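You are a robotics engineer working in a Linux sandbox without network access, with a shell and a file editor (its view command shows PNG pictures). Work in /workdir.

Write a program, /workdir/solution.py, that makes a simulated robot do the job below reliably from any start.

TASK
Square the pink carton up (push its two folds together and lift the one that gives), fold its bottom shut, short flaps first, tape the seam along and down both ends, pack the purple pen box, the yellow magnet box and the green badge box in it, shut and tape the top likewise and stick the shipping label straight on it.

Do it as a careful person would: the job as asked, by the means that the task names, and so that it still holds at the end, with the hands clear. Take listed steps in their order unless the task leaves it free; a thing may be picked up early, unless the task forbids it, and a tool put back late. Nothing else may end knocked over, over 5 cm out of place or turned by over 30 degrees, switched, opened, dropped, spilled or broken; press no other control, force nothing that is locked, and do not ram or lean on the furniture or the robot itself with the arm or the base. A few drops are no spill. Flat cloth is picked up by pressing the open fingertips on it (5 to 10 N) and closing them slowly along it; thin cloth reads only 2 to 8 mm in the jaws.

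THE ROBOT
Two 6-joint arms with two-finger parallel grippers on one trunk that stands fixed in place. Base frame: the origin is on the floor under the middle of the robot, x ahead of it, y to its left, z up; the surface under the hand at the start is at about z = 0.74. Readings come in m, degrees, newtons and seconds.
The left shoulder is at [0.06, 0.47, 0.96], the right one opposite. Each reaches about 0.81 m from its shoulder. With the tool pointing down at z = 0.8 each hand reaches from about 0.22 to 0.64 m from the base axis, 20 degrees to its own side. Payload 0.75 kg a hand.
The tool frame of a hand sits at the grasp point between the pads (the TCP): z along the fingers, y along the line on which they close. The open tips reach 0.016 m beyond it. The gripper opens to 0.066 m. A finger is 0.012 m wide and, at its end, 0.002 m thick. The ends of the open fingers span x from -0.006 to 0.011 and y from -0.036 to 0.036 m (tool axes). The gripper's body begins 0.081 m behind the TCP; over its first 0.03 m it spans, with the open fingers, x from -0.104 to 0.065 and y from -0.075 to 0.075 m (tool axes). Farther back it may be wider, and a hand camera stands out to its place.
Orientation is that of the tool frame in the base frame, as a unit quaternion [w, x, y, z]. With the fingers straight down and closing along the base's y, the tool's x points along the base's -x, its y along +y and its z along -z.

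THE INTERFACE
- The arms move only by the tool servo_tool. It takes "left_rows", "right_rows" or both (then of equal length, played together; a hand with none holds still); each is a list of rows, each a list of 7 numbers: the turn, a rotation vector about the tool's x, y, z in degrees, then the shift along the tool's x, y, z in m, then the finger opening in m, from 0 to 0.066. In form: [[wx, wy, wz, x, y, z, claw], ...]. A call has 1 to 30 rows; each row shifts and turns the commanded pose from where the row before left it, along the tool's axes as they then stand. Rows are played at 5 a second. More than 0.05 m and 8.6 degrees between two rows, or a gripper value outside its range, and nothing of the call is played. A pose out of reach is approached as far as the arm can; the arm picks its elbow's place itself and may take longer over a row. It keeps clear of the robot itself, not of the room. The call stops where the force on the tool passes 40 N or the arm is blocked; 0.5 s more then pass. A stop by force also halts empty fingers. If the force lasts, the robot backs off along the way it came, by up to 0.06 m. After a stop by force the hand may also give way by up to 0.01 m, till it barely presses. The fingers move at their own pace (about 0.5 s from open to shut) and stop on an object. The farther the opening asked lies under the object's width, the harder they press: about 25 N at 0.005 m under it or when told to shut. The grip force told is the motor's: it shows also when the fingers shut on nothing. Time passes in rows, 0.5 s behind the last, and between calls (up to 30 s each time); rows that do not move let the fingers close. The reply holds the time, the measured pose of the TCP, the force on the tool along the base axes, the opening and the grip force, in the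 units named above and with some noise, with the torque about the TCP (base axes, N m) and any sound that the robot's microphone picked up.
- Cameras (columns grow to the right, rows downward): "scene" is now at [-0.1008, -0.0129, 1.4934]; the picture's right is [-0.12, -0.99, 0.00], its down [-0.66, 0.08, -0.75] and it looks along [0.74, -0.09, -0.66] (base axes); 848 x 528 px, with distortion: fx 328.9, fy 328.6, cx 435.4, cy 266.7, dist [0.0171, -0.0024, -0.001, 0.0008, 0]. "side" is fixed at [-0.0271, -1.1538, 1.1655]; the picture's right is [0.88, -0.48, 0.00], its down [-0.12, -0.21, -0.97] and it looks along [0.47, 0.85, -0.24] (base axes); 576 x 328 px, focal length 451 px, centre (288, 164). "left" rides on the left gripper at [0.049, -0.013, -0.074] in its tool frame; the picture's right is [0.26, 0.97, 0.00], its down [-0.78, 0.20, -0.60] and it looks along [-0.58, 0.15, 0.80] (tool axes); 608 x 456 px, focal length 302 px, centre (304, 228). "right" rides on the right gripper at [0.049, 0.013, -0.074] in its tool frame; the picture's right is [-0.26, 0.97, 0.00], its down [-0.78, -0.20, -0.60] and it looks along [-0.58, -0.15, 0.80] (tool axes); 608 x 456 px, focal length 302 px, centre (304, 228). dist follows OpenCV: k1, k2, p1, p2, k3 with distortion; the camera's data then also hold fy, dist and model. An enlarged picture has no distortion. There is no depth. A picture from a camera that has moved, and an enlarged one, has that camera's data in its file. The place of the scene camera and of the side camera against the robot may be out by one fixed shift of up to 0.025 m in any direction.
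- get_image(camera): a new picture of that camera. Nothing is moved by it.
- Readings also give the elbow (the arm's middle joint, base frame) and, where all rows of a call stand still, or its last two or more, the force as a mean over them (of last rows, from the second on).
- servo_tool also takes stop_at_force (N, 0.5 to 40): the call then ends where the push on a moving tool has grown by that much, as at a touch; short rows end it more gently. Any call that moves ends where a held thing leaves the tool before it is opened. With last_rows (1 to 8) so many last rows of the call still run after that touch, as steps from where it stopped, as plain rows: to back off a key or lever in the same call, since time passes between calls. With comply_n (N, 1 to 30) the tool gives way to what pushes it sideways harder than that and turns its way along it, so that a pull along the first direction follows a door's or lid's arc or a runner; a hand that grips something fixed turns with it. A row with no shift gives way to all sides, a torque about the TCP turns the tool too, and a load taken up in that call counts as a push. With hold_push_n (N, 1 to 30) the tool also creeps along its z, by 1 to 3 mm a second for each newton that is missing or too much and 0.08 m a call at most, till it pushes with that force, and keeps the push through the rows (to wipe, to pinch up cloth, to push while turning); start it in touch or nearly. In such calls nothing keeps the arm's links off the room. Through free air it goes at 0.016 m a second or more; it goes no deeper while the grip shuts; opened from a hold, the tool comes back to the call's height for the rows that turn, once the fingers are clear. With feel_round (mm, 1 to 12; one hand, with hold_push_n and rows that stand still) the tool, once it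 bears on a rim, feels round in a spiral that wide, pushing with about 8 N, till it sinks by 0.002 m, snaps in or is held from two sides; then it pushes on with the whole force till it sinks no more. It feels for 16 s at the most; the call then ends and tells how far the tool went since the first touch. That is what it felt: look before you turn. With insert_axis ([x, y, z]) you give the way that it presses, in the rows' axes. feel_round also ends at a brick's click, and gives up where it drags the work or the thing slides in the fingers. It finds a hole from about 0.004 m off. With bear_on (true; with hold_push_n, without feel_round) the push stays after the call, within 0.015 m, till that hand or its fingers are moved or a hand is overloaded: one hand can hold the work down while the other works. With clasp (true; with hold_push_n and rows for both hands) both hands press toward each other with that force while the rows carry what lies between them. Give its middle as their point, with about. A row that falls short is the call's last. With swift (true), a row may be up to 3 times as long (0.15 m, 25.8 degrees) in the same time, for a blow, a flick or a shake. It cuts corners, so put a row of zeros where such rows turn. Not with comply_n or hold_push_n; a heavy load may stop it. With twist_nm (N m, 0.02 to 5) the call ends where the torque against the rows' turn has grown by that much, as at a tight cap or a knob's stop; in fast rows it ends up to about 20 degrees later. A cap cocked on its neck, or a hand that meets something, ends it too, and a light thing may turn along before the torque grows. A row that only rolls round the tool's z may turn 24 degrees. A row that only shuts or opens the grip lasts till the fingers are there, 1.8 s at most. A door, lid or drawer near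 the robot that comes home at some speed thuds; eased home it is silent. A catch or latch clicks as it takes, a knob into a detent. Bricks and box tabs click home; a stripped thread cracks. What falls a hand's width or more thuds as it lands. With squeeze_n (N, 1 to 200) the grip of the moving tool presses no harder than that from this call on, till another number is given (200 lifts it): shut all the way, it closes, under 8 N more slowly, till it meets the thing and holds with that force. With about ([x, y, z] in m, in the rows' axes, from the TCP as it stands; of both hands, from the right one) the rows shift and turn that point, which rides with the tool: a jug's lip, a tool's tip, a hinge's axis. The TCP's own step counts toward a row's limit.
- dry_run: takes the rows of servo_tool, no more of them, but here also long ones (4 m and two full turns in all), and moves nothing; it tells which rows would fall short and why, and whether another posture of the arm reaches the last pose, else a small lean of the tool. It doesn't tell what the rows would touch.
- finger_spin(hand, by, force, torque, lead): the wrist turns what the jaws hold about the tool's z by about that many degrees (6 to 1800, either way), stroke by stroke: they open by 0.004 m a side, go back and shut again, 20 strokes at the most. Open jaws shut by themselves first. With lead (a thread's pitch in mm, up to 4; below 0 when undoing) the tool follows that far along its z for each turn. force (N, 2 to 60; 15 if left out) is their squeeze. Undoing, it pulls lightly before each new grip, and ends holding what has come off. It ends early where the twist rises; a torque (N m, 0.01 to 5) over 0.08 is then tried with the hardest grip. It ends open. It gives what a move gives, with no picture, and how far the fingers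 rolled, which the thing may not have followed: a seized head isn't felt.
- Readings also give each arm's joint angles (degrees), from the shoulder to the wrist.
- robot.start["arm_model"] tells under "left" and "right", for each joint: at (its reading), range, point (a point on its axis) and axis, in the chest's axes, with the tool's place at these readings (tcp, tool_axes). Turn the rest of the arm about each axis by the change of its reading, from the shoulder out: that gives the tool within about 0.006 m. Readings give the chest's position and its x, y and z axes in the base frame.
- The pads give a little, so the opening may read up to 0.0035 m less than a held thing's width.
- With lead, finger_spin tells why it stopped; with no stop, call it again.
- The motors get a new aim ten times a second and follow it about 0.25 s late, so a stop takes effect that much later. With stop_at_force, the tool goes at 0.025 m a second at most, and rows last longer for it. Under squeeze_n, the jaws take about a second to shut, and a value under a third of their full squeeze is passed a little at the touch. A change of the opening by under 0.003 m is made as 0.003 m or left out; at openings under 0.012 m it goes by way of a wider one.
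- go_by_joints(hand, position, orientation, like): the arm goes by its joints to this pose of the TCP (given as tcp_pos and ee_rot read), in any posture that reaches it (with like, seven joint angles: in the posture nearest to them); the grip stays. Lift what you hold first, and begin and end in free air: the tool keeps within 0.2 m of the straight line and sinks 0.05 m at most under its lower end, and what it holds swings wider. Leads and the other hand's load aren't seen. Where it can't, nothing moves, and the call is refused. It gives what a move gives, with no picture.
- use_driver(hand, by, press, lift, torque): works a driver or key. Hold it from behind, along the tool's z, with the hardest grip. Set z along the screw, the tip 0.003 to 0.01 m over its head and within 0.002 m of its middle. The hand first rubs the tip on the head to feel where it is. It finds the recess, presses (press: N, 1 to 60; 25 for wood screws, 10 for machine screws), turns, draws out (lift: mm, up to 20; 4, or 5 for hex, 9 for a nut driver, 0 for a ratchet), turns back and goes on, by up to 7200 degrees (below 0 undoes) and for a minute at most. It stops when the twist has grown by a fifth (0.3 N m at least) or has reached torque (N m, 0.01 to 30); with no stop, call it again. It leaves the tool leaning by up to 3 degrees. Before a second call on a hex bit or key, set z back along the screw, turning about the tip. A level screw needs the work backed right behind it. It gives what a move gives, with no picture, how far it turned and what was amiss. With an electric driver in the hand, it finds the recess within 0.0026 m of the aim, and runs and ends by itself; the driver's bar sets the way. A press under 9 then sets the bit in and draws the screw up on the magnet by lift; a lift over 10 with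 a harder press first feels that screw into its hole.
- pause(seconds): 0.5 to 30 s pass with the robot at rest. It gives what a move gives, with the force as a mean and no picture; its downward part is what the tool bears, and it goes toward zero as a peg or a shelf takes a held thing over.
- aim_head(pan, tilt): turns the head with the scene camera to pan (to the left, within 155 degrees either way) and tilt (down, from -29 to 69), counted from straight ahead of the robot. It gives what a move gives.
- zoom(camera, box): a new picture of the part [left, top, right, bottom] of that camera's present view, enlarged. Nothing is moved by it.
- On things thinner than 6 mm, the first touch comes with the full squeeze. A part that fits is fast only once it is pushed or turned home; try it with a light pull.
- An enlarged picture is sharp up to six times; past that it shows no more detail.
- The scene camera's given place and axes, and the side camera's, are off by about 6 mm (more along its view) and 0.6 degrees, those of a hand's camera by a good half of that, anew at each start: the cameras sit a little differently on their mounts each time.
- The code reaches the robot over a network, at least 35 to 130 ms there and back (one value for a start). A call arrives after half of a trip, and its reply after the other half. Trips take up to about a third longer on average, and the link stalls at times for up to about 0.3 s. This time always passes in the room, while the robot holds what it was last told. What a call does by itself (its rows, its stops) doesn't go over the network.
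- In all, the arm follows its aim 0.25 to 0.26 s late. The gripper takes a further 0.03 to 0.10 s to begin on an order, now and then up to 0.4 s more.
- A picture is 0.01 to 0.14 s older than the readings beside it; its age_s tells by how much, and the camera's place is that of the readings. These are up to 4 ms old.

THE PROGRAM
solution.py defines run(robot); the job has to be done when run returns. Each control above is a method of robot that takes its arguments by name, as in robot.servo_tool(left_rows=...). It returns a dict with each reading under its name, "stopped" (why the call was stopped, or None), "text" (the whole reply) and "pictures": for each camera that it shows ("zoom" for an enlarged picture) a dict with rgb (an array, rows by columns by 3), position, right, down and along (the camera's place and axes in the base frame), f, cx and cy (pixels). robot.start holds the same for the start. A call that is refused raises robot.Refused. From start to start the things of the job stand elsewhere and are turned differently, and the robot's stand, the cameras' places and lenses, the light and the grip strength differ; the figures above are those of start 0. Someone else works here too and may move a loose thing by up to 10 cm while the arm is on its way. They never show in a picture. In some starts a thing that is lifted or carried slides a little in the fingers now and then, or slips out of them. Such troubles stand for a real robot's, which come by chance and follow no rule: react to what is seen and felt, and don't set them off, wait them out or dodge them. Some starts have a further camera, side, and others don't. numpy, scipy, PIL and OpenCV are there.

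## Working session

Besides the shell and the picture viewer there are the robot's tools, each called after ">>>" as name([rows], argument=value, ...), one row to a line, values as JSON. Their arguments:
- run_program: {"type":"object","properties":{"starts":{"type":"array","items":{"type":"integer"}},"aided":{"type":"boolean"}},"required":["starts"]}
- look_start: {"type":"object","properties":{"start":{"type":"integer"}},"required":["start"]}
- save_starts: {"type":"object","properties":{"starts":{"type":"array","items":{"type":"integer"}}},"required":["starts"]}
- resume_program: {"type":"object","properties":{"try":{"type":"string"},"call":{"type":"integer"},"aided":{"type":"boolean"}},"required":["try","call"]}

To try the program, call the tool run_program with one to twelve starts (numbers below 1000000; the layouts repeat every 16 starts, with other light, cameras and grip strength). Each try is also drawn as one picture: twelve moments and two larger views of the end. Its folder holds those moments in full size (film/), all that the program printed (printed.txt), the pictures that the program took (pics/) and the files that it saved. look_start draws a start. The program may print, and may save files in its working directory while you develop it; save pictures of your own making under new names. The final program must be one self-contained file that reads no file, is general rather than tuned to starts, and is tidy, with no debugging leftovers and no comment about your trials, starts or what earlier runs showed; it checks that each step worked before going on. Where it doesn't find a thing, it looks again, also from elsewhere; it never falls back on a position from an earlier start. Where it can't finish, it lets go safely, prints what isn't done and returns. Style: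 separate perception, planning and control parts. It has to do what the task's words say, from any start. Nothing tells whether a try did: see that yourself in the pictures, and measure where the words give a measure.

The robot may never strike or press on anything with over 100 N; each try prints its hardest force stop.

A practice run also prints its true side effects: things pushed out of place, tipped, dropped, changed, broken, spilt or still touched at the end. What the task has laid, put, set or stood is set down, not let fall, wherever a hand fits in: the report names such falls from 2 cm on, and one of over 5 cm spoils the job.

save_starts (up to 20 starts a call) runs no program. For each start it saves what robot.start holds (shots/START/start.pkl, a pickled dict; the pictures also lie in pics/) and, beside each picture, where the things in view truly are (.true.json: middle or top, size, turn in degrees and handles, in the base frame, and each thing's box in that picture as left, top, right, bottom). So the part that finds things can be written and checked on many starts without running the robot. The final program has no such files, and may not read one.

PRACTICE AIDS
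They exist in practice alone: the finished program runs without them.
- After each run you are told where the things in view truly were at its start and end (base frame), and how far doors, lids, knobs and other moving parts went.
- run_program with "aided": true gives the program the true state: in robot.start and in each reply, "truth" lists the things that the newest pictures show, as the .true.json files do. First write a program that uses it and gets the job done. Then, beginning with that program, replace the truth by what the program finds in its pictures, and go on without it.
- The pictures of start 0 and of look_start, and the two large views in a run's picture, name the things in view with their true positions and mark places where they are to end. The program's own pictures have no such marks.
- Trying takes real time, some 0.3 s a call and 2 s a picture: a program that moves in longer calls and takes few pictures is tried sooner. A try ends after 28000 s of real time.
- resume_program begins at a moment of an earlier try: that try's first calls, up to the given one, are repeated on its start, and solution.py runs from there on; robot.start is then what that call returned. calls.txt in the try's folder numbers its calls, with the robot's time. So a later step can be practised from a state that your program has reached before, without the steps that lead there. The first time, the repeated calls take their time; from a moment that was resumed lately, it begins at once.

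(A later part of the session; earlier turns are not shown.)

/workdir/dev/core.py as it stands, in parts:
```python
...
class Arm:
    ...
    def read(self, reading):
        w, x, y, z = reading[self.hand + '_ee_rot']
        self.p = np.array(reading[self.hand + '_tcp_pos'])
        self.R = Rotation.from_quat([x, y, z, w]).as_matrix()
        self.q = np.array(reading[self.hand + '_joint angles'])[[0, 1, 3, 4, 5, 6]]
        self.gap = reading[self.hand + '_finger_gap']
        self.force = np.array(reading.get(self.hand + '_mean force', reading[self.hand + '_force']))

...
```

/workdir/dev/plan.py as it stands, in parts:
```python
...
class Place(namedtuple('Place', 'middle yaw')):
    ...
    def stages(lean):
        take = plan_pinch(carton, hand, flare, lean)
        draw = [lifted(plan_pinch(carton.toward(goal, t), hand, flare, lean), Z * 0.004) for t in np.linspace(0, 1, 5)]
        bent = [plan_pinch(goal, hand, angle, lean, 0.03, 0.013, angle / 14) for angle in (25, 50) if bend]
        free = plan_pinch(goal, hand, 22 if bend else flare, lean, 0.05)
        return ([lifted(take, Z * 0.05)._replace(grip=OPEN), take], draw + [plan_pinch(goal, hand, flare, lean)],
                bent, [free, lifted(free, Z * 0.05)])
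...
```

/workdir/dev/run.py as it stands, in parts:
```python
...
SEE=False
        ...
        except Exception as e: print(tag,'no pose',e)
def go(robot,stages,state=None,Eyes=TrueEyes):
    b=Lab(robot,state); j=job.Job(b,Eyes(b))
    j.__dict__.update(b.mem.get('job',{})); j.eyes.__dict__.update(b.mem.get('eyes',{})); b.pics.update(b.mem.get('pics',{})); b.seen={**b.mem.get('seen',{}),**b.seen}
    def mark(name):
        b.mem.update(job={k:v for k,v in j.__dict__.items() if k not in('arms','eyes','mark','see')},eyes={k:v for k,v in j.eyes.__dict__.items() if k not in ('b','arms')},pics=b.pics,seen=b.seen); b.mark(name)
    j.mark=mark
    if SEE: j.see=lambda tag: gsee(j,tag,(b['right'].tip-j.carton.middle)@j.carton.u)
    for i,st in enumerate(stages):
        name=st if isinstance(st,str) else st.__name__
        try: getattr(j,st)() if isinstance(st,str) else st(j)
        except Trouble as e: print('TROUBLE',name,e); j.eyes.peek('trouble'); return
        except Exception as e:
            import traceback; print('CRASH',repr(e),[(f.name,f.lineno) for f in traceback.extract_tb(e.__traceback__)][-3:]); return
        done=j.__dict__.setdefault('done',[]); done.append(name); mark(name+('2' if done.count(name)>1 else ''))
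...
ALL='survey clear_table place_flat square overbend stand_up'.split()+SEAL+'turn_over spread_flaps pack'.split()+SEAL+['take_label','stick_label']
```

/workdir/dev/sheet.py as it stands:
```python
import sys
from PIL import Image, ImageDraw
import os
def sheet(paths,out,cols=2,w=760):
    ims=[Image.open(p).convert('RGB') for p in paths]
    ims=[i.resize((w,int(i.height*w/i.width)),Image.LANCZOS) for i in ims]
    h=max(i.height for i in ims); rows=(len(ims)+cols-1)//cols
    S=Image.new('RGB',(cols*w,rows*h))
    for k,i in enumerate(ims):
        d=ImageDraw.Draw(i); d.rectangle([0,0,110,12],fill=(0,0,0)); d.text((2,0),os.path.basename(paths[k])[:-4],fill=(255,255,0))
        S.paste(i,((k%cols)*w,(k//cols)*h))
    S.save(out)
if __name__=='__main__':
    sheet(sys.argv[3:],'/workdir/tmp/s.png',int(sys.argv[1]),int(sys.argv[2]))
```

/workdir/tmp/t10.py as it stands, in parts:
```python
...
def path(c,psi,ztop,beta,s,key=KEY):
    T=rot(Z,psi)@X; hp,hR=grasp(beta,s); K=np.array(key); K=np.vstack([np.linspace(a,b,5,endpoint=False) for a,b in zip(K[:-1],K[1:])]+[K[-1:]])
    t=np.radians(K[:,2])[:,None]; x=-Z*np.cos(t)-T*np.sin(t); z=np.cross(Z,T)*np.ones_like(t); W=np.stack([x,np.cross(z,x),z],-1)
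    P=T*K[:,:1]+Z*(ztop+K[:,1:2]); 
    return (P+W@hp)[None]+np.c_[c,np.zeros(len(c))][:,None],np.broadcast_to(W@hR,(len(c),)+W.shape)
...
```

>>> run_program(starts=[0,2,5,12], aided=true)

```text
start 0: the program ran to its end; ended at 338 s after 188 calls; force stops 0; side effects: order carton back bottom is still touched; order carton front bottom is still touched; order gun is still touched; picture: runs/089_start0/film.png
truly, at the start (base frame, m): pink carton middle [0.484, -0.111, 0.742], turned -94.0 degrees; purple pen box middle [0.449, 0.227, 0.755], turned 104.0 degrees; pink carton inside top [0.44, -0.108, 0.828], turned -94.0 degrees; yellow magnet box middle [0.347, 0.117, 0.756], turned 147.0 degrees; green badge box middle [0.484, 0.087, 0.758], turned -165.0 degrees; shipping label middle [0.653, 0.113, 0.815], turned -112.0 degrees; pink carton back bottom flap middle [0.379, -0.274, 0.752], turned to 0.0 degrees (shut 90.0, open 0.0); pink carton front bottom flap middle [0.39, -0.104, 0.742], turned to 0.0 degrees (shut 90.0, open 0.0); pink carton left bottom flap middle [0.397, -0.069, 0.749], turned to 0.0 degrees (shut 90.0, open 0.0); pink carton right bottom flap middle [0.38, -0.309, 0.745], turned to -0.0 degrees (shut 90.0, open 0.0); pink carton back wall middle [0.473, -0.28, 0.752], turned to 178.0 degrees (shut 90.0, open 0.0); pink carton left wall middle [0.486, -0.076, 0.749], turned to 2.0 degrees (shut 90.0, open 0.0); pink carton right wall middle [0.47, -0.315, 0.745], turned to 2.0 degrees (shut 90.0, open 0.0); pink carton back top flap middle [0.566, -0.286, 0.752], turned to 0.0 degrees (shut 90.0, open 0.0); pink carton left top flap middle [0.576, -0.082, 0.749], turned to 0.0 degrees (shut 90.0,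 open 0.0); pink carton front top flap middle [0.578, -0.117, 0.742], turned to 0.0 degrees (shut 90.0, open 0.0)
truly, at the end (base frame, m): pink carton middle [0.343, -0.168, 0.876], turned -25.0 degrees; purple pen box middle [0.466, 0.277, 0.755], turned 166.0 degrees; pink carton inside top [0.38, -0.089, 0.921], turned -25.0 degrees; yellow magnet box middle [0.459, 0.377, 0.756], turned 166.0 degrees; green badge box middle [0.373, 0.426, 0.758], turned 166.0 degrees; shipping label middle [0.653, 0.113, 0.815], turned -112.0 degrees; pink carton left bottom flap middle [0.308, -0.055, 0.916], turned to 99.0 degrees (shut 90.0, open 0.0); teal tape gun middle [0.565, -0.171, 0.998], turned 153.0 degrees; pink carton back bottom flap middle [0.397, -0.049, 0.927], turned to 89.8 degrees (shut 90.0, open 0.0); pink carton left wall middle [0.269, -0.037, 0.876], turned to 90.5 degrees (shut 90.0, open 0.0); pink carton front bottom flap middle [0.361, -0.129, 0.927], turned to 90.7 degrees (shut 90.0, open 0.0); pink carton back wall middle [0.415, -0.01, 0.876], turned to 89.5 degrees (shut 90.0, open 0.0); pink carton right bottom flap middle [0.451, -0.123, 0.917], turned to 98.6 degrees (shut 90.0, open 0.0); pink carton left top flap middle [0.269, -0.037, 0.787], turned to -0.2 degrees (shut 90.0, open 0.0); pink carton right wall middle [0.49, -0.14, 0.876], turned to 90.5 degrees (shut 90.0, open 0.0); pink carton back top flap middle [0.415, -0.011, 0.783], turned to 1.5 degrees (shut 90.0, open 0.0)
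truly, parts that move: pink carton back bottom flap turns from 90 (shut) to 0 (open) degrees: 0 at the start, -35.7 to 90.6 on the way, 89.8 at the end; pink carton front bottom flap turns from 90 (shut) to 0 (open) degrees: 0 at the start, -41.5 to 90.7 on the way, 90.7 at the end; pink carton left bottom flap turns from 90 (shut) to 0 (open) degrees: 0 at the start, 0 to 161.8 on the way, 99 at the end; pink carton right bottom flap turns from 90 (shut) to 0 (open) degrees: -0 at the start, -0 to 155.6 on the way, 98.6 at the end; pink carton back wall turns from 90 (shut) to 0 (open) degrees: 178 at the start, 45 to 178 on the way, 89.5 at the end; pink carton left wall turns from 90 (shut) to 0 (open) degrees: 2 at the start, 2 to 135 on the way, 90.5 at the end; pink carton right wall turns from 90 (shut) to 0 (open) degrees: 2 at the start, 2 to 135 on the way, 90.5 at the end; pink carton back top flap turns from 90 (shut) to 0 (open) degrees: 0 at the start, -0.3 to 3.6 on the way, 1.5 at the end
 194.6
carton C [400 -57 876] hd -73 e [-0. -0.  1.] th 87 fb:-19
   room left 15
   room right 33
short    L [375  26 913] err [ 1 -2  8] dq [ 0.1 -0.6 -0.4 -0.1  0.   0.3] F [ 0 -3  4] gap 24 q [ 54  38  61   3  76 -40]
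short    R [ 431 -146  908] err [ 4 -4  3] dq [-0.5 -0.3 -0.3 -0.4  0.2 -0.4] F [-4  2  3] gap 25 q [ 40  28  80   4  69 -49]
short C [399 -65 876] hd -72 e [-0. -0.  1.] th 87 bb:-16 fb:-19 lb:162 rb:155
MARK shut_short call 139 t 239.3
carton C [396 -58 876] hd -74 e [-0.  0.  1.] th 88 fb:-19 rb:106
   room left 29
   room right 35
pinch    L [466  43 995] err [-7 -5 -5] dq [0.7 0.3 0.4 0.4 0.1 0.1] F [-1  0  0] gap 3 q [ 37  31  67  34  60 -45]
pinch    R [273 -25 999] err [ 2  1 -2] dq [-0.   0.4 -0.2 -0.3 -0.3 -0.1] F [1 0 1] gap 4 q [ 64  14  85   2  62 135]
MARK to_work call 151 t 262.6
carton C [ 390 -109  876] hd -27 e [ 0. -0.  1.] th 88 fb:-16 lb:99 rb:95
   room right 15
   room left 21
wedge    L [302 -20 913] err [  0   9 -21] dq [-0.3  1.5  0.8  1.2  0.6  0. ] F [1 0 3] gap 14 q [ 73  24  95 -46  36  70]
wedge    R [ 295 -246 1012] err [-2 -1 -2] dq [-0.1 -0.   0.3 -0.3  0.   0.1] F [ 1  0 -1] gap 40 q [  21  -28  152  101   39 -121]
wedge C [ 365 -107  887] hd -31 e [-0.13  0.04  0.99] th 88 bb:-14 fb:-16 lb:135 rb:95
first    L [316 -16 915] err [ 15  14 -18] dq [-2.   1.3  0.8  0.8 -0.   1. ] F [ 6 -1  4] gap 14 q [ 71  24  95 -46  35  72]
first    R [ 360 -133  950] err [ 5 -1  5] dq [-0.3 -0.1 -0.9 -1.4  0.7  0.6] F [-1 -3 18] gap 40 q [ 45   5 110  13  37 -26]
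carton C [383 -89 876] hd -25 e [ 0. -0.  1.] th 89 bb:-13 bt:3 fb:91 lb:126 rb:95
long     L [395 -48 951] err [3 0 9] dq [-0.2 -0.8 -0.2 -0.1 -0.3 -0.5] F [ 2  0 12] gap 40 q [ 45  37  71  56  51 -85]
long     R [ 361 -132  949] err [5 0 4] dq [-0.3  0.1 -1.  -0.9  0.3  0.2] F [ 1 -1 17] gap 40 q [ 45   5 110  13  37 -26]
carton C [382 -87 876] hd -25 e [ 0. -0.  1.] th 90 bb:91 bt:4 fb:90 lb:99 rb:95
straddle L [306 -48 946] err [2 1 2] dq [-0.3 -0.1 -0.3  0.7  0.2 -0.1] F [-1  2 14] gap 66 q [ 74  25  90 -52  36  76]
straddle C [380 -89 876] hd -25 e [ 0. -0.  1.] th 91 bb:90 fb:91 lb:99 rb:99
MARK shut_long call 170 t 305.9
grip     R [ 439 -544  764] err [ 0 -1 -1] dq [-0.   0.2 -0.1 -0.1 -0.1  0.1] F [0 0 3] gap 22 q [ -14   31  108 -171  -47  -31]
   hold [-28.  -9.  19.] [-0.2 -8.3  4.3]
MARK take_gun call 179 t 326.9
TROUBLE tape_far_end the tape does not take on the far end
trouble C [379 -89 876] hd -25 e [-0. -0.  1.] th 90 bb:90 fb:91 lb:99 rb:99

start 2: the program ran to its end; ended at 844 s after 416 calls; force stops 0; side effects: none; picture: runs/089_start2/film.png
truly, at the start (base frame, m): pink carton middle [0.447, -0.128, 0.742], turned -69.0 degrees; purple pen box middle [0.521, 0.229, 0.755], turned 178.0 degrees; pink carton inside top [0.405, -0.144, 0.828], turned -69.0 degrees; yellow magnet box middle [0.361, 0.128, 0.756], turned 84.0 degrees; green badge box middle [0.489, 0.113, 0.758], turned -65.0 degrees; shipping label middle [0.627, 0.129, 0.815], turned -97.0 degrees; pink carton left bottom flap middle [0.35, -0.127, 0.749], turned to 0.0 degrees (shut 90.0, open 0.0); pink carton front bottom flap middle [0.359, -0.161, 0.742], turned to 0.0 degrees (shut 90.0, open 0.0); pink carton left wall middle [0.434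, -0.095, 0.749], turned to 2.0 degrees (shut 90.0, open 0.0); pink carton back bottom flap middle [0.42, -0.32, 0.752], turned to 0.0 degrees (shut 90.0, open 0.0); pink carton back wall middle [0.507, -0.287, 0.752], turned to 178.0 degrees (shut 90.0, open 0.0); pink carton right bottom flap middle [0.436, -0.352, 0.745], turned to -0.0 degrees (shut 90.0, open 0.0); pink carton left top flap middle [0.518, -0.063, 0.749], turned to 0.0 degrees (shut 90.0, open 0.0); pink carton front top flap middle [0.534, -0.094, 0.742], turned to 0.0 degrees (shut 90.0, open 0.0); pink carton back top flap middle [0.595, -0.253, 0.752], turned to 0.0 degrees (shut 90.0, open 0.0); label feeder middle [0.653, 0.126, 0.777], turned -97.0 degrees
truly, at the end (base frame, m): pink carton middle [0.336, -0.179, 0.792], turned 158.0 degrees; purple pen box middle [0.335, -0.123, 0.762], turned 154.0 degrees; pink carton inside top [0.368, -0.098, 0.748], turned 158.0 degrees; yellow magnet box middle [0.33, -0.043, 0.763], turned 154.0 degrees; green badge box middle [0.404, -0.073, 0.764], turned -22.0 degrees; shipping label middle [0.353, -0.14, 0.846], turned -114.0 degrees; pink carton front top flap middle [0.352, -0.139, 0.843], turned to 90.4 degrees (shut 90.0, open 0.0); pink carton left top flap middle [0.441, -0.127, 0.835], turned to 95.1 degrees (shut 90.0, open 0.0)
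truly, parts that move: pink carton left bottom flap turns from 90 (shut) to 0 (open) degrees: 0 at the start, -1.3 to 155.1 on the way, 89.7 at the end; pink carton front bottom flap turns from 90 (shut) to 0 (open) degrees: 0 at the start, -38.7 to 90.8 on the way, 90 at the end; pink carton left wall turns from 90 (shut) to 0 (open) degrees: 2 at the start, 2 to 135 on the way, 89.9 at the end; pink carton back bottom flap turns from 90 (shut) to 0 (open) degrees: 0 at the start, -43.9 to 90.8 on the way, 90 at the end; pink carton back wall turns from 90 (shut) to 0 (open) degrees: 178 at the start, 45 to 178 on the way, 90.1 at the end; pink carton right bottom flap turns from 90 (shut) to 0 (open) degrees: -0 at the start, -0 to 157.1 on the way, 89.7 at the end; pink carton left top flap turns from 90 (shut) to 0 (open) degrees: 0 at the start, 0 to 156.6 on the way, 95.1 at the end; pink carton front top flap turns from 90 (shut) to 0 (open) degrees: 0 at the start, -51.6 to 90.6 on the way, 90.4 at the end
 [305 -25 836] err [  5  11 -15] dq [-1.   0.9  0.9  0.6 -0.2  0.8] F [ 2 -1  7] gap 14 q [ 73  34  96 -62  31  92]
first    R [ 358 -145  856] err [ 0 -9 -6] dq [-1.   0.3  0.5 -0.1 -0.6 -0.1] F [ 0 -4  8] gap 39 q [  43   15  118 -153  -24  136]
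carton C [ 372 -100  792] hd 157 e [-0. -0. -1.] th 90 bb:90 bt:-14 fb:90 ft:91 lt:95 rb:90 rt:126
long     L [380 -58 857] err [ 0  1 -2] dq [-0.   0.1  0.1 -0.4 -0.   0.6] F [ 1  0 10] gap 40 q [ 47  44  77  66  42 -96]
long     R [ 358 -142  856] err [ 0 -6 -6] dq [-0.6  0.5  0.1 -0.7 -0.8  0.7] F [ 0 -3  9] gap 39 q [  43   15  118 -154  -24  137]
carton C [370 -99 792] hd 158 e [ 0. -0. -1.] th 90 bb:90 bt:90 fb:90 ft:90 lb:90 lt:95 rt:90
straddle L [290 -65 864] err [-1 -2  3] dq [-0.  -0.2 -0.2  0.4 -0.4  0.4] F [ 0  2 15] gap 66 q [ 77  35  90 -65  34  95]
straddle C [370 -98 792] hd 158 e [ 0. -0. -1.] th 90 bb:90 bt:89 fb:90 ft:90 lb:90 lt:95 rb:90 rt:90
MARK shut_long2 call 345 t 694.5
grip     R [ 443 -551  764] err [ 0  0 -1] dq [-0.   0.   0.1  0.1  0.3 -0.2] F [0 0 5] gap 23 q [ -15   32  106 -171  -48  -32]
   hold [-30. -35.  18.] [ 0.  -7.6 -1.6]
MARK take_gun2 call 354 t 715.0
   NOTE ['heard: rip']
   NOTE ['heard: rip, rip']
   bear ('right',) -21
   NOTE ['heard: rip']
   bear ('right',) -8
   bear ('right',) 0
   NOTE ['heard: rip']
MARK tape_far_end2 call 362 t 734.5
   bear ('right',) -8
   bear ('right',) 0
   NOTE ['heard: rip, rip']
   bear ('right',) -7
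   bear ('right',) -1
   NOTE ['heard: rip, rip, rip']
   bear ('right',) -4
   bear ('right',) 0
MARK tape_top2 call 369 t 751.2
   NOTE ['heard: rip']
   NOTE ['heard: rip']
   NOTE ['heard: rip']
   NOTE ['heard: rip']
   NOTE ['heard: snap, rip']
   NOTE ['heard: snap']
MARK tape_near_end2 call 380 t 771.3
   STOP stopped in row 26 (right hand): the held thing left the tool; the commanded pose is now the measured one
   NOTE ['heard: thud']
laid     R [ 446 -550  767] err [3 2 2] dq [ 0.3 -0.3 -0.2  0.4  0.2 -0.4] F [ 2  0 -1] gap 0 q [ -15   31  106 -171  -48  -33]
MARK return_gun2 call 386 t 793.4
carton C [369 -98 792] hd 158 e [ 0.  0. -1.] th 90 ft:90 lt:95
   room left 21
pinch    L [570 135 830] err [ 3 -1 10] dq [-0.1 -0.6 -0.1 -0.6 -0.5  0.3] F [-8  5  8] gap 0 q [ 44  47  95  54 -46  59]
MARK take_label call 396 t 809.0
label C [369 -99 792] hd 158 e [-0. -0. -1.] th 90 bb:90 bt:90 fb:90 ft:90 lt:95 rb:90 rt:93
   room right 40
end C [368 -98 792] hd 158 e [ 0.  0. -1.] th 90 ft:90 lt:95
MARK stick_label call 416 t 844.4

start 5: the program ran to its end; ended at 105 s after 70 calls; force stops 0; side effects: none; picture: runs/089_start5/film.png
truly, at the start (base frame, m): pink carton middle [0.401, -0.122, 0.742], turned -82.0 degrees; purple pen box middle [0.436, 0.176, 0.755], turned -10.0 degrees; pink carton inside top [0.357, -0.128, 0.828], turned -82.0 degrees; yellow magnet box middle [0.483, 0.081, 0.756], turned -35.0 degrees; green badge box middle [0.449, 0.291, 0.758], turned 64.0 degrees; shipping label middle [0.629, 0.096, 0.815], turned -72.0 degrees; pink carton left bottom flap middle [0.307, -0.1, 0.749], turned to 0.0 degrees (shut 90.0, open 0.0); pink carton front bottom flap middle [0.308, -0.135, 0.742], turned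 to 0.0 degrees (shut 90.0, open 0.0); pink carton left wall middle [0.396, -0.087, 0.749], turned to 2.0 degrees (shut 90.0, open 0.0); pink carton back bottom flap middle [0.332, -0.303, 0.752], turned to 0.0 degrees (shut 90.0, open 0.0); pink carton back wall middle [0.425, -0.29, 0.752], turned to 178.0 degrees (shut 90.0, open 0.0); pink carton left top flap middle [0.485, -0.074, 0.749], turned to 0.0 degrees (shut 90.0, open 0.0); pink carton front top flap middle [0.494, -0.108, 0.742], turned to 0.0 degrees (shut 90.0, open 0.0); pink carton right bottom flap middle [0.341, -0.337, 0.745], turned to -0.0 degrees (shut 90.0, open 0.0); pink carton right wall middle [0.43, -0.325, 0.745], turned to 2.0 degrees (shut 90.0, open 0.0); pink carton back top flap middle [0.518, -0.276, 0.752], turned to 0.0 degrees (shut 90.0, open 0.0)
truly, at the end (base frame, m): pink carton middle [0.401, -0.115, 0.742], turned -86.0 degrees; purple pen box middle [0.459, 0.4, 0.755], turned -15.0 degrees; pink carton inside top [0.357, -0.118, 0.828], turned -86.0 degrees; yellow magnet box middle [0.384, 0.348, 0.756], turned -15.0 degrees; green badge box middle [0.449, 0.291, 0.758], turned 64.0 degrees; shipping label middle [0.629, 0.096, 0.815], turned -72.0 degrees; teal tape gun middle [0.494, -0.516, 0.769], turned 10.0 degrees; pink carton right bottom flap middle [0.326, -0.326, 0.745], turned to -0.0 degrees (shut 90.0, open 0.0); pink carton back bottom flap middle [0.32, -0.291, 0.752], turned to 0.0 degrees (shut 90.0, open 0.0); pink carton right wall middle [0.416, -0.32, 0.745], turned to 2.0 degrees (shut 90.0, open 0.0); pink carton back wall middle [0.413, -0.285, 0.752], turned to 178.0 degrees (shut 90.0, open 0.0); pink carton right top flap middle [0.505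, -0.313, 0.745], turned to -0.0 degrees (shut 90.0, open 0.0); pink carton back top flap middle [0.507, -0.278, 0.752], turned to 0.0 degrees (shut 90.0, open 0.0)
truly, parts that move: pink carton left bottom flap turns from 90 (shut) to 0 (open) degrees: 0 at the start, 0 to 0 on the way, 0 at the end; pink carton front bottom flap turns from 90 (shut) to 0 (open) degrees: 0 at the start, 0 to 0 on the way, 0 at the end; pink carton left wall turns from 90 (shut) to 0 (open) degrees: 2 at the start, 2 to 2 on the way, 2 at the end; pink carton back bottom flap turns from 90 (shut) to 0 (open) degrees: 0 at the start, 0 to 0 on the way, 0 at the end; pink carton back wall turns from 90 (shut) to 0 (open) degrees: 178 at the start, 178 to 178 on the way, 178 at the end; pink carton left top flap turns from 90 (shut) to 0 (open) degrees: 0 at the start, 0 to 0 on the way, 0 at the end; pink carton front top flap turns from 90 (shut) to 0 (open) degrees: 0 at the start, 0 to 0 on the way, 0 at the end; pink carton right bottom flap turns from 90 (shut) to 0 (open) degrees: -0 at the start, -0 to -0 on the way, -0 at the end
MARK survey call 4 t 4.9
   room left 30
   gap 0.0353
   room left 11
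   gap 0.0493
MARK clear_table call 29 t 40.8
   flat Place(middle=array([ 0.401, -0.122,  0.74 ]), yaw=np.float64(-81.8904444917839))
   room left -39
   room right 20
   NOTE ["left hand out of reach, approached as far as the arm can: row 2 (row 2: the arm can't take that pose from this posture; short by 0.005 m and 1.0 degrees)"]
   flat Place(middle=array([ 0.402, -0.123,  0.74 ]), yaw=np.float64(-81.8904444917839))
   room left -38
   room right 20
   flat Place(middle=array([ 0.398, -0.115,  0.74 ]), yaw=np.float64(-84.8865622250029))
   room left 0
   room right 20
   flat Place(middle=array([ 0.401, -0.116,  0.74 ]), yaw=np.float64(-85.52305715461539))
   room left 0
   room right 20
TROUBLE place_flat the flat carton could not be drawn into place
trouble C [ 407 -200  747] hd -86 e [-1.   -0.07  0.  ] th 2

start 12: the program ran to its end; ended at 353 s after 194 calls; force stops 0; side effects: order carton back bottom is still touched; order carton front bottom is still touched; order gun is still touched; picture: runs/089_start12/film.png
truly, at the start (base frame, m): pink carton middle [0.475, -0.061, 0.742], turned -91.0 degrees; purple pen box middle [0.539, 0.237, 0.755], turned -154.0 degrees; pink carton inside top [0.43, -0.06, 0.828], turned -91.0 degrees; yellow magnet box middle [0.369, 0.138, 0.756], turned -79.0 degrees; green badge box middle [0.468, 0.104, 0.758], turned -173.0 degrees; shipping label middle [0.707, 0.169, 0.815], turned -59.0 degrees; pink carton left bottom flap middle [0.386, -0.024, 0.749], turned to 0.0 degrees (shut 90.0, open 0.0); pink carton front bottom flap middle [0.381, -0.059, 0.742], turned to 0.0 degrees (shut 90.0, open 0.0); pink carton back bottom flap middle [0.377, -0.229, 0.752], turned to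 0.0 degrees (shut 90.0, open 0.0); pink carton left wall middle [0.476, -0.026, 0.749], turned to 2.0 degrees (shut 90.0, open 0.0); pink carton right bottom flap middle [0.38, -0.264, 0.745], turned to -0.0 degrees (shut 90.0, open 0.0); pink carton back wall middle [0.471, -0.231, 0.752], turned to 178.0 degrees (shut 90.0, open 0.0); pink carton left top flap middle [0.566, -0.028, 0.749], turned to 0.0 degrees (shut 90.0, open 0.0); pink carton front top flap middle [0.569, -0.064, 0.742], turned to 0.0 degrees (shut 90.0, open 0.0); pink carton back top flap middle [0.564, -0.234, 0.752], turned to 0.0 degrees (shut 90.0, open 0.0); label feeder middle [0.729, 0.182, 0.777], turned -59.0 degrees
truly, at the end (base frame, m): pink carton middle [0.34, -0.167, 0.877], turned -22.0 degrees; purple pen box middle [0.503, 0.269, 0.755], turned 164.0 degrees; pink carton inside top [0.37, -0.086, 0.923], turned -22.0 degrees; yellow magnet box middle [0.42, 0.399, 0.756], turned -14.0 degrees; green badge box middle [0.502, 0.347, 0.758], turned 165.0 degrees; shipping label middle [0.707, 0.169, 0.815], turned -59.0 degrees; pink carton left bottom flap middle [0.299, -0.06, 0.921], turned to 91.8 degrees (shut 90.0, open 0.0); pink carton left wall middle [0.262, -0.042, 0.873], turned to 88.1 degrees (shut 90.0, open 0.0); pink carton back bottom flap middle [0.391, -0.048, 0.93], turned to 90.4 degrees (shut 90.0, open 0.0); pink carton front bottom flap middle [0.354, -0.127, 0.929], turned to 89.0 degrees (shut 90.0, open 0.0); teal tape gun middle [0.576, -0.163, 1.003], turned 156.0 degrees; pink carton back wall middle [0.409, -0.008, 0.881], turned to 91.9 degrees (shut 90.0, open 0.0); pink carton right bottom flap middle [0.446, -0.115, 0.925], turned to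 95.7 degrees (shut 90.0, open 0.0); pink carton left top flap middle [0.267, -0.042, 0.783], turned to 0.5 degrees (shut 90.0, open 0.0); pink carton back top flap middle [0.414, -0.008, 0.787], turned to -0.2 degrees (shut 90.0, open 0.0); pink carton front top flap middle [0.345, -0.166, 0.783], turned to 2.0 degrees (shut 90.0, open 0.0)
truly, parts that move: pink carton left bottom flap turns from 90 (shut) to 0 (open) degrees: 0 at the start, -0.9 to 146.4 on the way, 91.8 at the end; pink carton front bottom flap turns from 90 (shut) to 0 (open) degrees: 0 at the start, -27.3 to 90.8 on the way, 89 at the end; pink carton back bottom flap turns from 90 (shut) to 0 (open) degrees: 0 at the start, -48.2 to 90.4 on the way, 90.4 at the end; pink carton left wall turns from 90 (shut) to 0 (open) degrees: 2 at the start, 2 to 135 on the way, 88.1 at the end; pink carton right bottom flap turns from 90 (shut) to 0 (open) degrees: -0 at the start, -0 to 156.5 on the way, 95.7 at the end; pink carton back wall turns from 90 (shut) to 0 (open) degrees: 178 at the start, 45 to 178 on the way, 91.9 at the end; pink carton left top flap turns from 90 (shut) to 0 (open) degrees: 0 at the start, 0 to 1.3 on the way, 0.5 at the end; pink carton front top flap turns from 90 (shut) to 0 (open) degrees: 0 at the start, -0.1 to 2 on the way, 2 at the end
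.  ] th 93 fb:-11
   room left 27
   room right 32
short    L [381  36 908] err [1 4 3] dq [-0.2 -0.4  0.1 -0.4  0.6 -0.2] F [-3  0  2] gap 25 q [ 52  39  61   4  78 -52]
short    R [ 401 -149  909] err [ 1 -4  4] dq [-0.4 -0.6  0.2 -0.3  0.5 -0.2] F [-2  2  6] gap 24 q [ 42  23  87   3  66 -36]
short C [388 -52 874] hd -83 e [-0.02 -0.    1.  ] th 88 bb:-23 fb:-11 lb:146 rb:156 rt:-2
MARK shut_short call 145 t 251.0
carton C [387 -53 874] hd -84 e [-0.03  0.    1.  ] th 88 fb:-11 rb:98
   room left 22
   room right 28
pinch    L [478  37 992] err [-5 -2 -7] dq [ 0.3  0.2  1.   0.7 -0.3 -0.1] F [-1  0  1] gap 3 q [ 35  36  59  41  66 -56]
pinch    R [ 280    0 1001] err [ 1 -1 -2] dq [ 0.   0.1  0.  -0.3  0.1  0.1] F [ 0 -1  1] gap 3 q [ 64  21  74   1  68 147]
MARK to_work call 157 t 277.9
carton C [ 398 -103  876] hd -26 e [ 0. -0.  1.] th 90 fb:-11 lb:89 rb:96
   room right 18
   room left 21
wedge    L [307 -19 915] err [ -1   7 -18] dq [-0.2  1.2  0.9  1.   0.4  0.3] F [ 0 -2  3] gap 14 q [ 72  24  95 -46  36  72]
wedge    R [ 308 -242 1010] err [-1  0 -4] dq [ 0.   0.6  0.1 -0.3  0.1  0.2] F [ 0  0 -2] gap 40 q [  20  -23  150  100   42 -122]
wedge C [ 373 -105  884] hd -28 e [-0.15  0.    0.99] th 90 bb:-17 fb:-11 lb:135 rb:95
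first    L [320 -13 916] err [ 12  14 -17] dq [-1.7  1.1  1.   0.5  0.2  1.1] F [5 0 7] gap 14 q [ 71  24  95 -47  36  72]
first    R [ 367 -132  947] err [ 3 -4  2] dq [-0.5 -0.4 -0.2 -0.7  0.7 -0.5] F [-2 -4 14] gap 40 q [ 44   7 109  15  38 -30]
carton C [388 -88 880] hd -23 e [-0.07  0.    1.  ] th 88 bb:-16 bt:4 fb:91 lb:131 rb:96
long     L [395 -45 940] err [-1  1 -2] dq [ 0.1 -0.1  0.4 -0.8 -0.3  0.2] F [ 1 -1  6] gap 40 q [ 45  37  73  55  50 -84]
long     R [ 366 -129  944] err [ 2 -2 -1] dq [-0.2  0.2 -0.3 -0.7  0.3 -0.2] F [ 1  0 11] gap 40 q [ 44   7 109  15  38 -30]
carton C [382 -85 876] hd -22 e [-0. -0.  1.] th 88 bb:90 fb:90 lb:92 rb:96
straddle L [301 -52 947] err [-2 -1  2] dq [-0.1 -0.4  0.4  0.2 -0.8 -0.4] F [ 0  0 17] gap 66 q [ 75  26  89 -53  39  78]
straddle C [378 -87 878] hd -22 e [-0.03  0.    1.  ] th 88 bb:90 fb:90 lb:92 rb:96
MARK shut_long call 176 t 321.4
grip     R [ 489 -494  765] err [-1 -1  0] dq [-0.2  0.1 -0.2 -0.1 -0.3 -0.2] F [ 1 -1  3] gap 22 q [  -7   36   97 -171  -52  -23]
   hold [12. 20.  6.] [ 0.  -3.4  3.5]
MARK take_gun call 185 t 342.7
TROUBLE tape_far_end the tape does not take on the far end
trouble C [375 -87 879] hd -22 e [-0.05  0.    1.  ] th 88 bb:90 fb:89 lb:92 rb:96
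```

```bash
cd /workdir; (cd dev && git init -q 2>/dev/null; printf '__pycache__\n' > .gitignore; git add -A; git -c user.name=me -c user.email=me@x commit -qm "all stages" )
grep -h "^first\|^long" runs/06[58]_start15/printed.txt | cut -c1-130; grep -v "room\|NOTE\|bear" runs/089_start2/printed.txt | sed -n '/return_gun call/,/shut_long2/p' | cut -c1-150; tail -12 runs/089_start0/calls.txt
```

```text
long     L [408 -69 940] err [-2  0 -2] dq [ 0.2 -0.1  0.2 -1.   0.1 -0.1] F [ 1 -2  7] gap 40 q [ 46  43  62  52  53 -79]
long     R [ 384 -145  941] err [ 4 -6 -4] dq [-0.5  0.5 -0.3 -1.5  0.6  0. ] F [ 3 -1 10] gap 41 q [ 40   8 107  18  40 -39]
MARK return_gun call 207 t 405.9
carton C [366 -91 876] hd -27 e [0. 0. 1.] th 90 bb:91 fb:91 lb:98 rb:98
clasp    L [409   0 868] err [-5 -2  0] dq [ 0.5 -0.1  0.1 -0.2 -0.2  0. ] F [ 0 17  2] gap 50 q [  34   57   68  -95  -79 -124]
clasp    R [ 322 -188  868] err [ 3 -4  1] dq [-0.6  0.1  0.2  0.5 -0.6 -0.2] F [ -8 -16   5] gap 50 q [  33   27  151  -30  -78 -154]
clasp C [372 -92 876] hd -27 e [0. 0. 1.] th 90 bb:91 fb:91 lb:98 rb:98
low      L [415  95 834] err [-5 -3 -2] dq [ 0.7 -0.1  0.4  0.1  0.3 -0.2] F [3 7 2] gap 50 q [ 25  48  89 -99 -74  44]
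low      R [346 -98 834] err [-3  0 -2] dq [ 0.1 -0.   0.1 -0.5  0.3 -0.5] F [-3 -8  0] gap 50 q [ 41  32 131 -34 -59  34]
low C [395  -2 815] hd 162 e [-0.1   0.12 -0.99] th 90 bb:91 fb:91 lb:97 rb:97
down     L [417  94 810] err [-4 -3 -1] dq [ 0.5  0.3 -0.1  0.  -0.1 -0.1] F [0 9 2] gap 50 q [  25   51   88 -100  -72   44]
down     R [348 -97 811] err [-2  1  0] dq [-0.   0.1 -0.  -0.6 -0.3 -0.6] F [-3 -8  2] gap 50 q [ 41  36 130 -33 -58  33]
down C [391  -1 792] hd 161 e [ 0. -0. -1.] th 90 bb:91 fb:91 lb:97 rb:97
MARK turn_over call 224 t 444.4
carton C [391  -4 792] hd 160 e [-0. -0. -1.] th 90 
pinch    L [344 102 918] err [-3 -2 -2] dq [ 0.4  0.   0.4  0.1 -0.6  0. ] F [0 0 1] gap 3 q [ 59  12 109 -27  37  58]
pinch    R [296 -64 918] err [-3  1 -4] dq [ 0.1  0.2  0.5  0.4 -0.6 -0.1] F [0 1 1] gap 3 q [53 26 82 16 74 68]
MARK spread_flaps call 237 t 470.7
carton C [383  23 792] hd 159 e [-0. -0. -1.] th 90 bt:-19 ft:-25
   gap 0.0353
over     L [358  -5 891] err [-2  0 -2] dq [ 0.1  0.1  0.2  0.3 -0.  -0.5] F [ 2 -1  0] gap 35 q [52 35 74 20 57 23]
over C [384  23 792] hd 159 e [-0. -0. -1.] th 90 bb:91 bt:-19 fb:91 ft:-25 rb:96
in       L [341   7 782] err [2 3 0] dq [-0.3 -0.2  0.4  0.1 -0.  -0.3] F [-1  2  5] gap 35 q [53 42 85 25 40 16]
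in C [384  23 792] hd 159 e [-0.  0. -1.] th 90 bb:91 bt:-19 fb:91 ft:-25 lb:94 rb:93
Place(middle=array([0.345, 0.002, 0.773]), yaw=158.0)
Place(middle=array([0.343, 0.002, 0.768]), yaw=154.0)
carton C [383  23 792] hd 159 e [-0. -0. -1.] th 90 bt:-19 ft:-25
   gap 0.0492
over     L [375  56 896] err [0 1 1] dq [ 0.   0.1 -0.3 -0.1  0.4  0.2] F [-2  4 -1] gap 49 q [ 59  43  56 -15  89  39]
over C [384  23 792] hd 159 e [-0. -0. -1.] th 90 bb:90 bt:-19 fb:90 ft:-25 rb:94
in       L [342  69 785] err [-1  1  1] dq [-0.  -0.3  0.4  0.1 -0.   0. ] F [0 2 5] gap 49 q [58 51 63 -9 81 41]
in C [384  23 792] hd 159 e [-0.  0. -1.] th 90 bb:90 bt:-19 fb:90 ft:-25 lb:94 rb:92
Place(middle=array([0.34 , 0.075, 0.772]), yaw=157.0)
Place(middle=array([0.341, 0.078, 0.766]), yaw=156.0)
carton C [383  23 792] hd 159 e [-0. -0. -1.] th 90 bt:-19 ft:-25
   gap 0.0487
over     L [396  48 898] err [0 0 1] dq [ 0.1  0.1 -0.2 -0.   0.3 -0. ] F [-2  5 -1] gap 49 q [ 59  42  60 -21  80  40]
over C [383  23 792] hd 159 e [ 0.  0. -1.] th 90 bb:90 bt:-19 fb:90 ft:-25 lb:94
in       L [408  42 788] err [ 1 -2  3] dq [-0.1 -0.1 -0.3  0.1 -0.1  0. ] F [-1  0  2] gap 49 q [ 58  52  62 -22  67  44]
in C [383  23 792] hd 159 e [ 0. -0. -1.] th 90 bb:90 bt:-19 fb:90 ft:-25 lb:92 rb:92
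Place(middle=array([0.413, 0.046, 0.775]), yaw=-23.0)
Place(middle=array([0.413, 0.05 , 0.766]), yaw=-22.0)
MARK pack call 291 t 551.5
carton C [383  23 792] hd 159 e [-0. -0. -1.] th 90 bt:-19 ft:-25
pinch    L [348 150 916] err [-3 -4  0] dq [ 0.5  0.1 -0.   0.6 -0.3  0.1] F [0 0 1] gap 4 q [ 50   4 121 -12  24  42]
pinch    R [278 -60 912] err [-2  1 -3] dq [ 0.1  0.2  0.5  0.6 -0.8 -0.5] F [0 0 1] gap 6 q [54 20 94 21 60 64]
MARK to_side2 call 303 t 576.4
carton C [416 -58 792] hd 110 e [ 0. -0. -1.] th 90 ft:-19
short    L [391  22 834] err [4 1 6] dq [-0.2 -0.5 -0.1 -0.6 -0.1  0.4] F [ 0 -3  6] gap 25 q [ 53  46  63   3  67 -38]
short    R [ 449 -142  828] err [3 0 6] dq [-0.3 -0.5 -0.4 -0.1  0.4 -0.3] F [-5  3  7] gap 24 q [ 39  37  80   4  60 -54]
short C [416 -58 792] hd 110 e [-0. -0. -1.] th 90 bb:90 bt:-15 fb:90 lb:90 lt:156 rb:90 rt:133
MARK shut_short2 call 314 t 622.1
carton C [416 -58 792] hd 110 e [ 0. -0. -1.] th 90 ft:-19 lt:96
pinch    L [482  52 913] err [-5  0 -5] dq [ 0.3  0.   0.9  0.4 -0.1  0.1] F [-1  1  1] gap 4 q [ 37  38  66  28  58 -41]
pinch    R [291 -36 916] err [ 2 -2 -2] dq [-0.   0.   0.4 -0.6 -0.4 -0. ] F [0 0 1] gap 4 q [ 60  19  95   5  48 126]
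MARK to_work2 call 326 t 646.8
carton C [ 391 -111  792] hd 155 e [ 0.  0. -1.] th 90 ft:-20 lt:96
wedge    L [304 -25 836] err [  5  11 -15] dq [-0.9  0.9  1.   0.2 -0.2  1. ] F [ 2 -2  9] gap 14 q [ 73  34  96 -62  31  92]
wedge    R [ 302 -251  930] err [-2  1 -1] dq [ 0.1  0.4  0.2  0.1 -0.4  0.1] F [-1  2  2] gap 40 q [ 16  -5 157 -62 -54  26]
wedge C [ 371 -100  792] hd 157 e [ 0.  0. -1.] th 90 bb:90 bt:-14 fb:90 ft:-20 lb:90 lt:95 rb:90 rt:125
first    L [305 -25 836] err [  5  11 -15] dq [-1.   0.9  0.9  0.6 -0.2  0.8] F [ 2 -1  7] gap 14 q [ 73  34  96 -62  31  92]
first    R [ 358 -145  856] err [ 0 -9 -6] dq [-1.   0.3  0.5 -0.1 -0.6 -0.1] F [ 0 -4  8] gap 39 q [  43   15  118 -153  -24  136]
carton C [ 372 -100  792] hd 157 e [-0. -0. -1.] th 90 bb:90 bt:-14 fb:90 ft:91 lt:95 rb:90 rt:126
long     L [380 -58 857] err [ 0  1 -2] dq [-0.   0.1  0.1 -0.4 -0.   0.6] F [ 1  0 10] gap 40 q [ 47  44  77  66  42 -96]
long     R [ 358 -142  856] err [ 0 -6 -6] dq [-0.6  0.5  0.1 -0.7 -0.8  0.7] F [ 0 -3  9] gap 39 q [  43   15  118 -154  -24  137]
carton C [370 -99 792] hd 158 e [ 0. -0. -1.] th 90 bb:90 bt:90 fb:90 ft:90 lb:90 lt:95 rt:90
straddle L [290 -65 864] err [-1 -2  3] dq [-0.  -0.2 -0.2  0.4 -0.4  0.4] F [ 0  2 15] gap 66 q [ 77  35  90 -65  34  95]
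straddle C [370 -98 792] hd 158 e [ 0. -0. -1.] th 90 bb:90 bt:89 fb:90 ft:90 lb:90 lt:95 rb:90 rt:90
MARK shut_long2 call 345 t 694.5
177 325.9 s servo_tool
178 326.9 s servo_tool
179 326.9 s zoom
180 329.5 s servo_tool
181 330.5 s servo_tool
182 332.1 s servo_tool
183 333.2 s servo_tool
184 334.5 s servo_tool
185 335.7 s servo_tool
186 336.9 s servo_tool
187 338.0 s servo_tool
188 338.1 s zoombash: git: command not found
bash: git: command not found
```

```bash
cd /workdir; python3 dev/sheet.py 3 510 $(ls runs/089_start0/pics/*zoom.png | tail -2) runs/089_start0/film/11*.png $(ls runs/089_start12/pics/*zoom.png | tail -1) runs/089_start2/film/11*.png $(ls runs/089_start2/pics/*zoom.png | tail -1)
```

```text
(no output)
```

View /workdir/tmp/s.png

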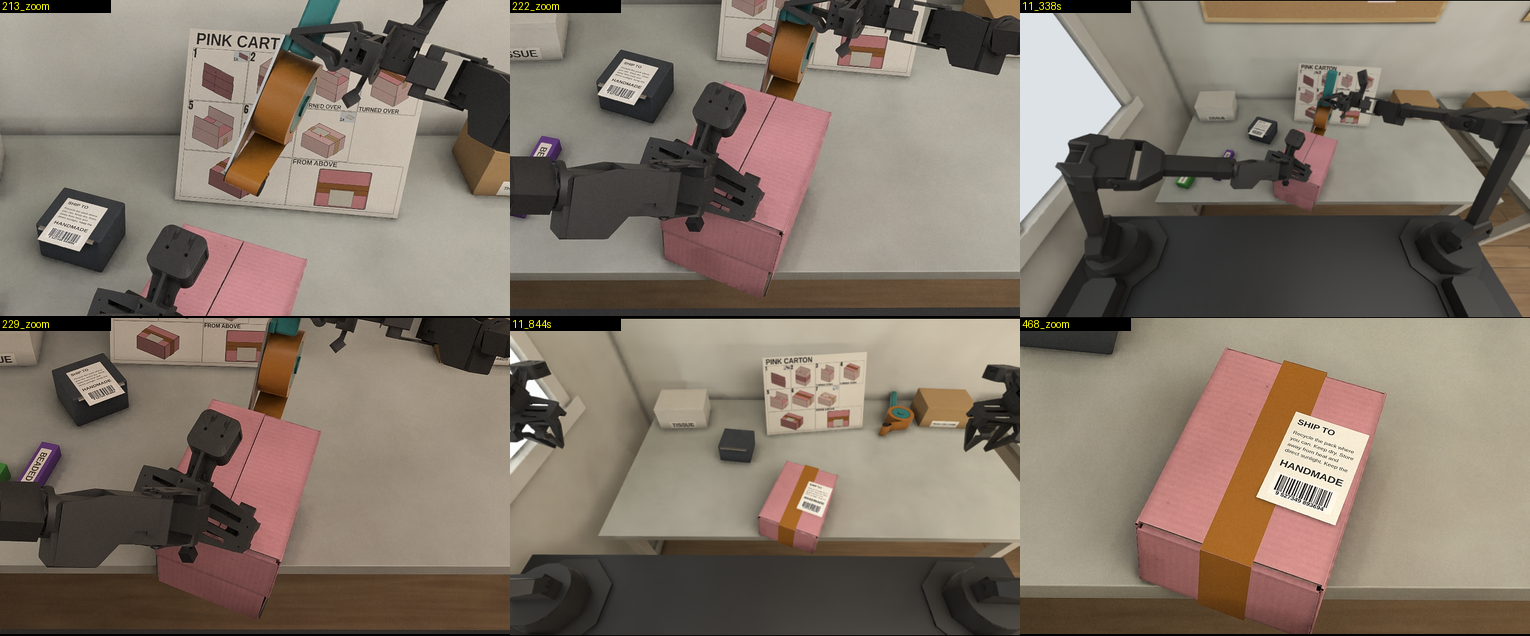

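```bash
cd /workdir; cat > dev/snap.sh <<'E'
#!/bin/bash
n=$(ls /workdir/runs | tail -1 | cut -c1-3); mkdir -p /workdir/old/$n; cp /workdir/dev/*.py /workdir/old/$n/
E
chmod +x dev/snap.sh; dev/snap.sh
cat > dev/go.sh <<'E'
#!/bin/bash
# usage: go.sh "stage stage"|ALL|from..to [RUN_startS/mark] [see]   -> writes solution.py
cd /workdir; dev/snap.sh
S=None; [ -n "$2" ] && S="'/workdir/runs/$2.pkl'"
cat > solution.py <<F
import sys; sys.path.insert(0,'/workdir/dev')
from run import *
def run(robot): go(robot,'$1',$S,see='$3')
F
E
python3 - <<'E'
s=open('/workdir/dev/run.py').read()
s=s.replace("def go(robot,stages,state=None,Eyes=TrueEyes):\n","""def go(robot,stages,state=None,Eyes=TrueEyes,see=''):
    import contextlib,io
    if isinstance(stages,str):
        if '..' in stages:
            names=[n+('2' if n in ALL[:i] else '') for i,n in enumerate(ALL)]; a,z=stages.split('..'); stages=ALL[names.index(a) if a else 0:names.index(z)+1 if z else None]
        else: stages=stages.split()
    with open('log.txt','w',buffering=1) as f, contextlib.redirect_stdout(f): go2(robot,stages,state,Eyes,see)
    L=open('log.txt').read().split('\\n'); print('\\n'.join([l[:130] for l in L if any(w in l for w in ('STOP','TROUBLE','CRASH','thud','WARN'))][-5:]+[l for l in L if 'MARK' in l][-1:]))
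def go2(robot,stages,state,Eyes,SEE):
""")
open('/workdir/dev/run.py','w').write(s)
E
cat > dev/log.sh <<'E'
#!/bin/bash
# usage: log.sh RUN_startS [from-regex] [to-regex] ; GV=exclude regex
f=/workdir/runs/${1:-$(ls -t /workdir/runs | head -1)}/log.txt
if [ -n "$2" ]; then sed -n "/$2/,/${3:-zzzz}/p" $f; else cat $f; fi | grep -v "${GV:-room}" | sed "s/NOTE \['heard: //; s/'\]//" | cut -c1-${W:-140}
E
chmod +x dev/log.sh; dev/go.sh tape_far_end 089_start0/take_gun see
```

```text
(no output)
```

>>> resume_program(try="089_start0", call=179, aided=true)

```text
start 0: the program ran to its end; ended at 338 s after 17 calls; force stops 0; side effects: order carton back bottom is still touched; order carton front bottom is still touched; order gun is still touched; picture: runs/090_start0/film.png
truly, at the start (base frame, m): pink carton middle [0.484, -0.111, 0.742], turned -94.0 degrees; purple pen box middle [0.449, 0.227, 0.755], turned 104.0 degrees; pink carton inside top [0.44, -0.108, 0.828], turned -94.0 degrees; yellow magnet box middle [0.347, 0.117, 0.756], turned 147.0 degrees; green badge box middle [0.484, 0.087, 0.758], turned -165.0 degrees; shipping label middle [0.653, 0.113, 0.815], turned -112.0 degrees; pink carton back bottom flap middle [0.379, -0.274, 0.752], turned to 0.0 degrees (shut 90.0, open 0.0); pink carton front bottom flap middle [0.39, -0.104, 0.742], turned to 0.0 degrees (shut 90.0, open 0.0); pink carton left bottom flap middle [0.397, -0.069, 0.749], turned to 0.0 degrees (shut 90.0, open 0.0); pink carton right bottom flap middle [0.38, -0.309, 0.745], turned to -0.0 degrees (shut 90.0, open 0.0); pink carton back wall middle [0.473, -0.28, 0.752], turned to 178.0 degrees (shut 90.0, open 0.0); pink carton left wall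 middle [0.486, -0.076, 0.749], turned to 2.0 degrees (shut 90.0, open 0.0); pink carton right wall middle [0.47, -0.315, 0.745], turned to 2.0 degrees (shut 90.0, open 0.0); pink carton back top flap middle [0.566, -0.286, 0.752], turned to 0.0 degrees (shut 90.0, open 0.0); pink carton left top flap middle [0.576, -0.082, 0.749], turned to 0.0 degrees (shut 90.0, open 0.0); pink carton front top flap middle [0.578, -0.117, 0.742], turned to 0.0 degrees (shut 90.0, open 0.0)
truly, at the end (base frame, m): pink carton middle [0.344, -0.168, 0.876], turned -25.0 degrees; purple pen box middle [0.466, 0.277, 0.755], turned 166.0 degrees; pink carton inside top [0.381, -0.089, 0.921], turned -25.0 degrees; yellow magnet box middle [0.459, 0.377, 0.756], turned 166.0 degrees; green badge box middle [0.373, 0.426, 0.758], turned 166.0 degrees; shipping label middle [0.653, 0.113, 0.815], turned -112.0 degrees; pink carton left bottom flap middle [0.308, -0.055, 0.916], turned to 99.0 degrees (shut 90.0, open 0.0); teal tape gun middle [0.566, -0.171, 0.999], turned 150.0 degrees; pink carton back bottom flap middle [0.398, -0.049, 0.927], turned to 89.9 degrees (shut 90.0, open 0.0); pink carton left wall middle [0.269, -0.038, 0.876], turned to 90.4 degrees (shut 90.0, open 0.0); pink carton front bottom flap middle [0.362, -0.129, 0.927], turned to 90.7 degrees (shut 90.0, open 0.0); pink carton back wall middle [0.416, -0.01, 0.876], turned to 89.6 degrees (shut 90.0, open 0.0); pink carton right bottom flap middle [0.452, -0.123, 0.917], turned to 98.6 degrees (shut 90.0, open 0.0); pink carton left top flap middle [0.269, -0.038, 0.786], turned to -0.2 degrees (shut 90.0, open 0.0); pink carton right wall middle [0.491, -0.14, 0.877], turned to 90.4 degrees (shut 90.0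, open 0.0); pink carton back top flap middle [0.415, -0.011, 0.783], turned to 1.5 degrees (shut 90.0, open 0.0)
truly, parts that move: pink carton back bottom flap turns from 90 (shut) to 0 (open) degrees: 0 at the start, -35.7 to 90.6 on the way, 89.9 at the end; pink carton front bottom flap turns from 90 (shut) to 0 (open) degrees: 0 at the start, -41.5 to 90.7 on the way, 90.7 at the end; pink carton left bottom flap turns from 90 (shut) to 0 (open) degrees: 0 at the start, 0 to 161.8 on the way, 99 at the end; pink carton right bottom flap turns from 90 (shut) to 0 (open) degrees: -0 at the start, -0 to 155.6 on the way, 98.6 at the end; pink carton back wall turns from 90 (shut) to 0 (open) degrees: 178 at the start, 45 to 178 on the way, 89.6 at the end; pink carton left wall turns from 90 (shut) to 0 (open) degrees: 2 at the start, 2 to 135 on the way, 90.4 at the end; pink carton right wall turns from 90 (shut) to 0 (open) degrees: 2 at the start, 2 to 135 on the way, 90.4 at the end; pink carton back top flap turns from 90 (shut) to 0 (open) degrees: 0 at the start, -0.3 to 3.6 on the way, 1.5 at the end
TROUBLE tape_far_end the tape does not take on the far end
```

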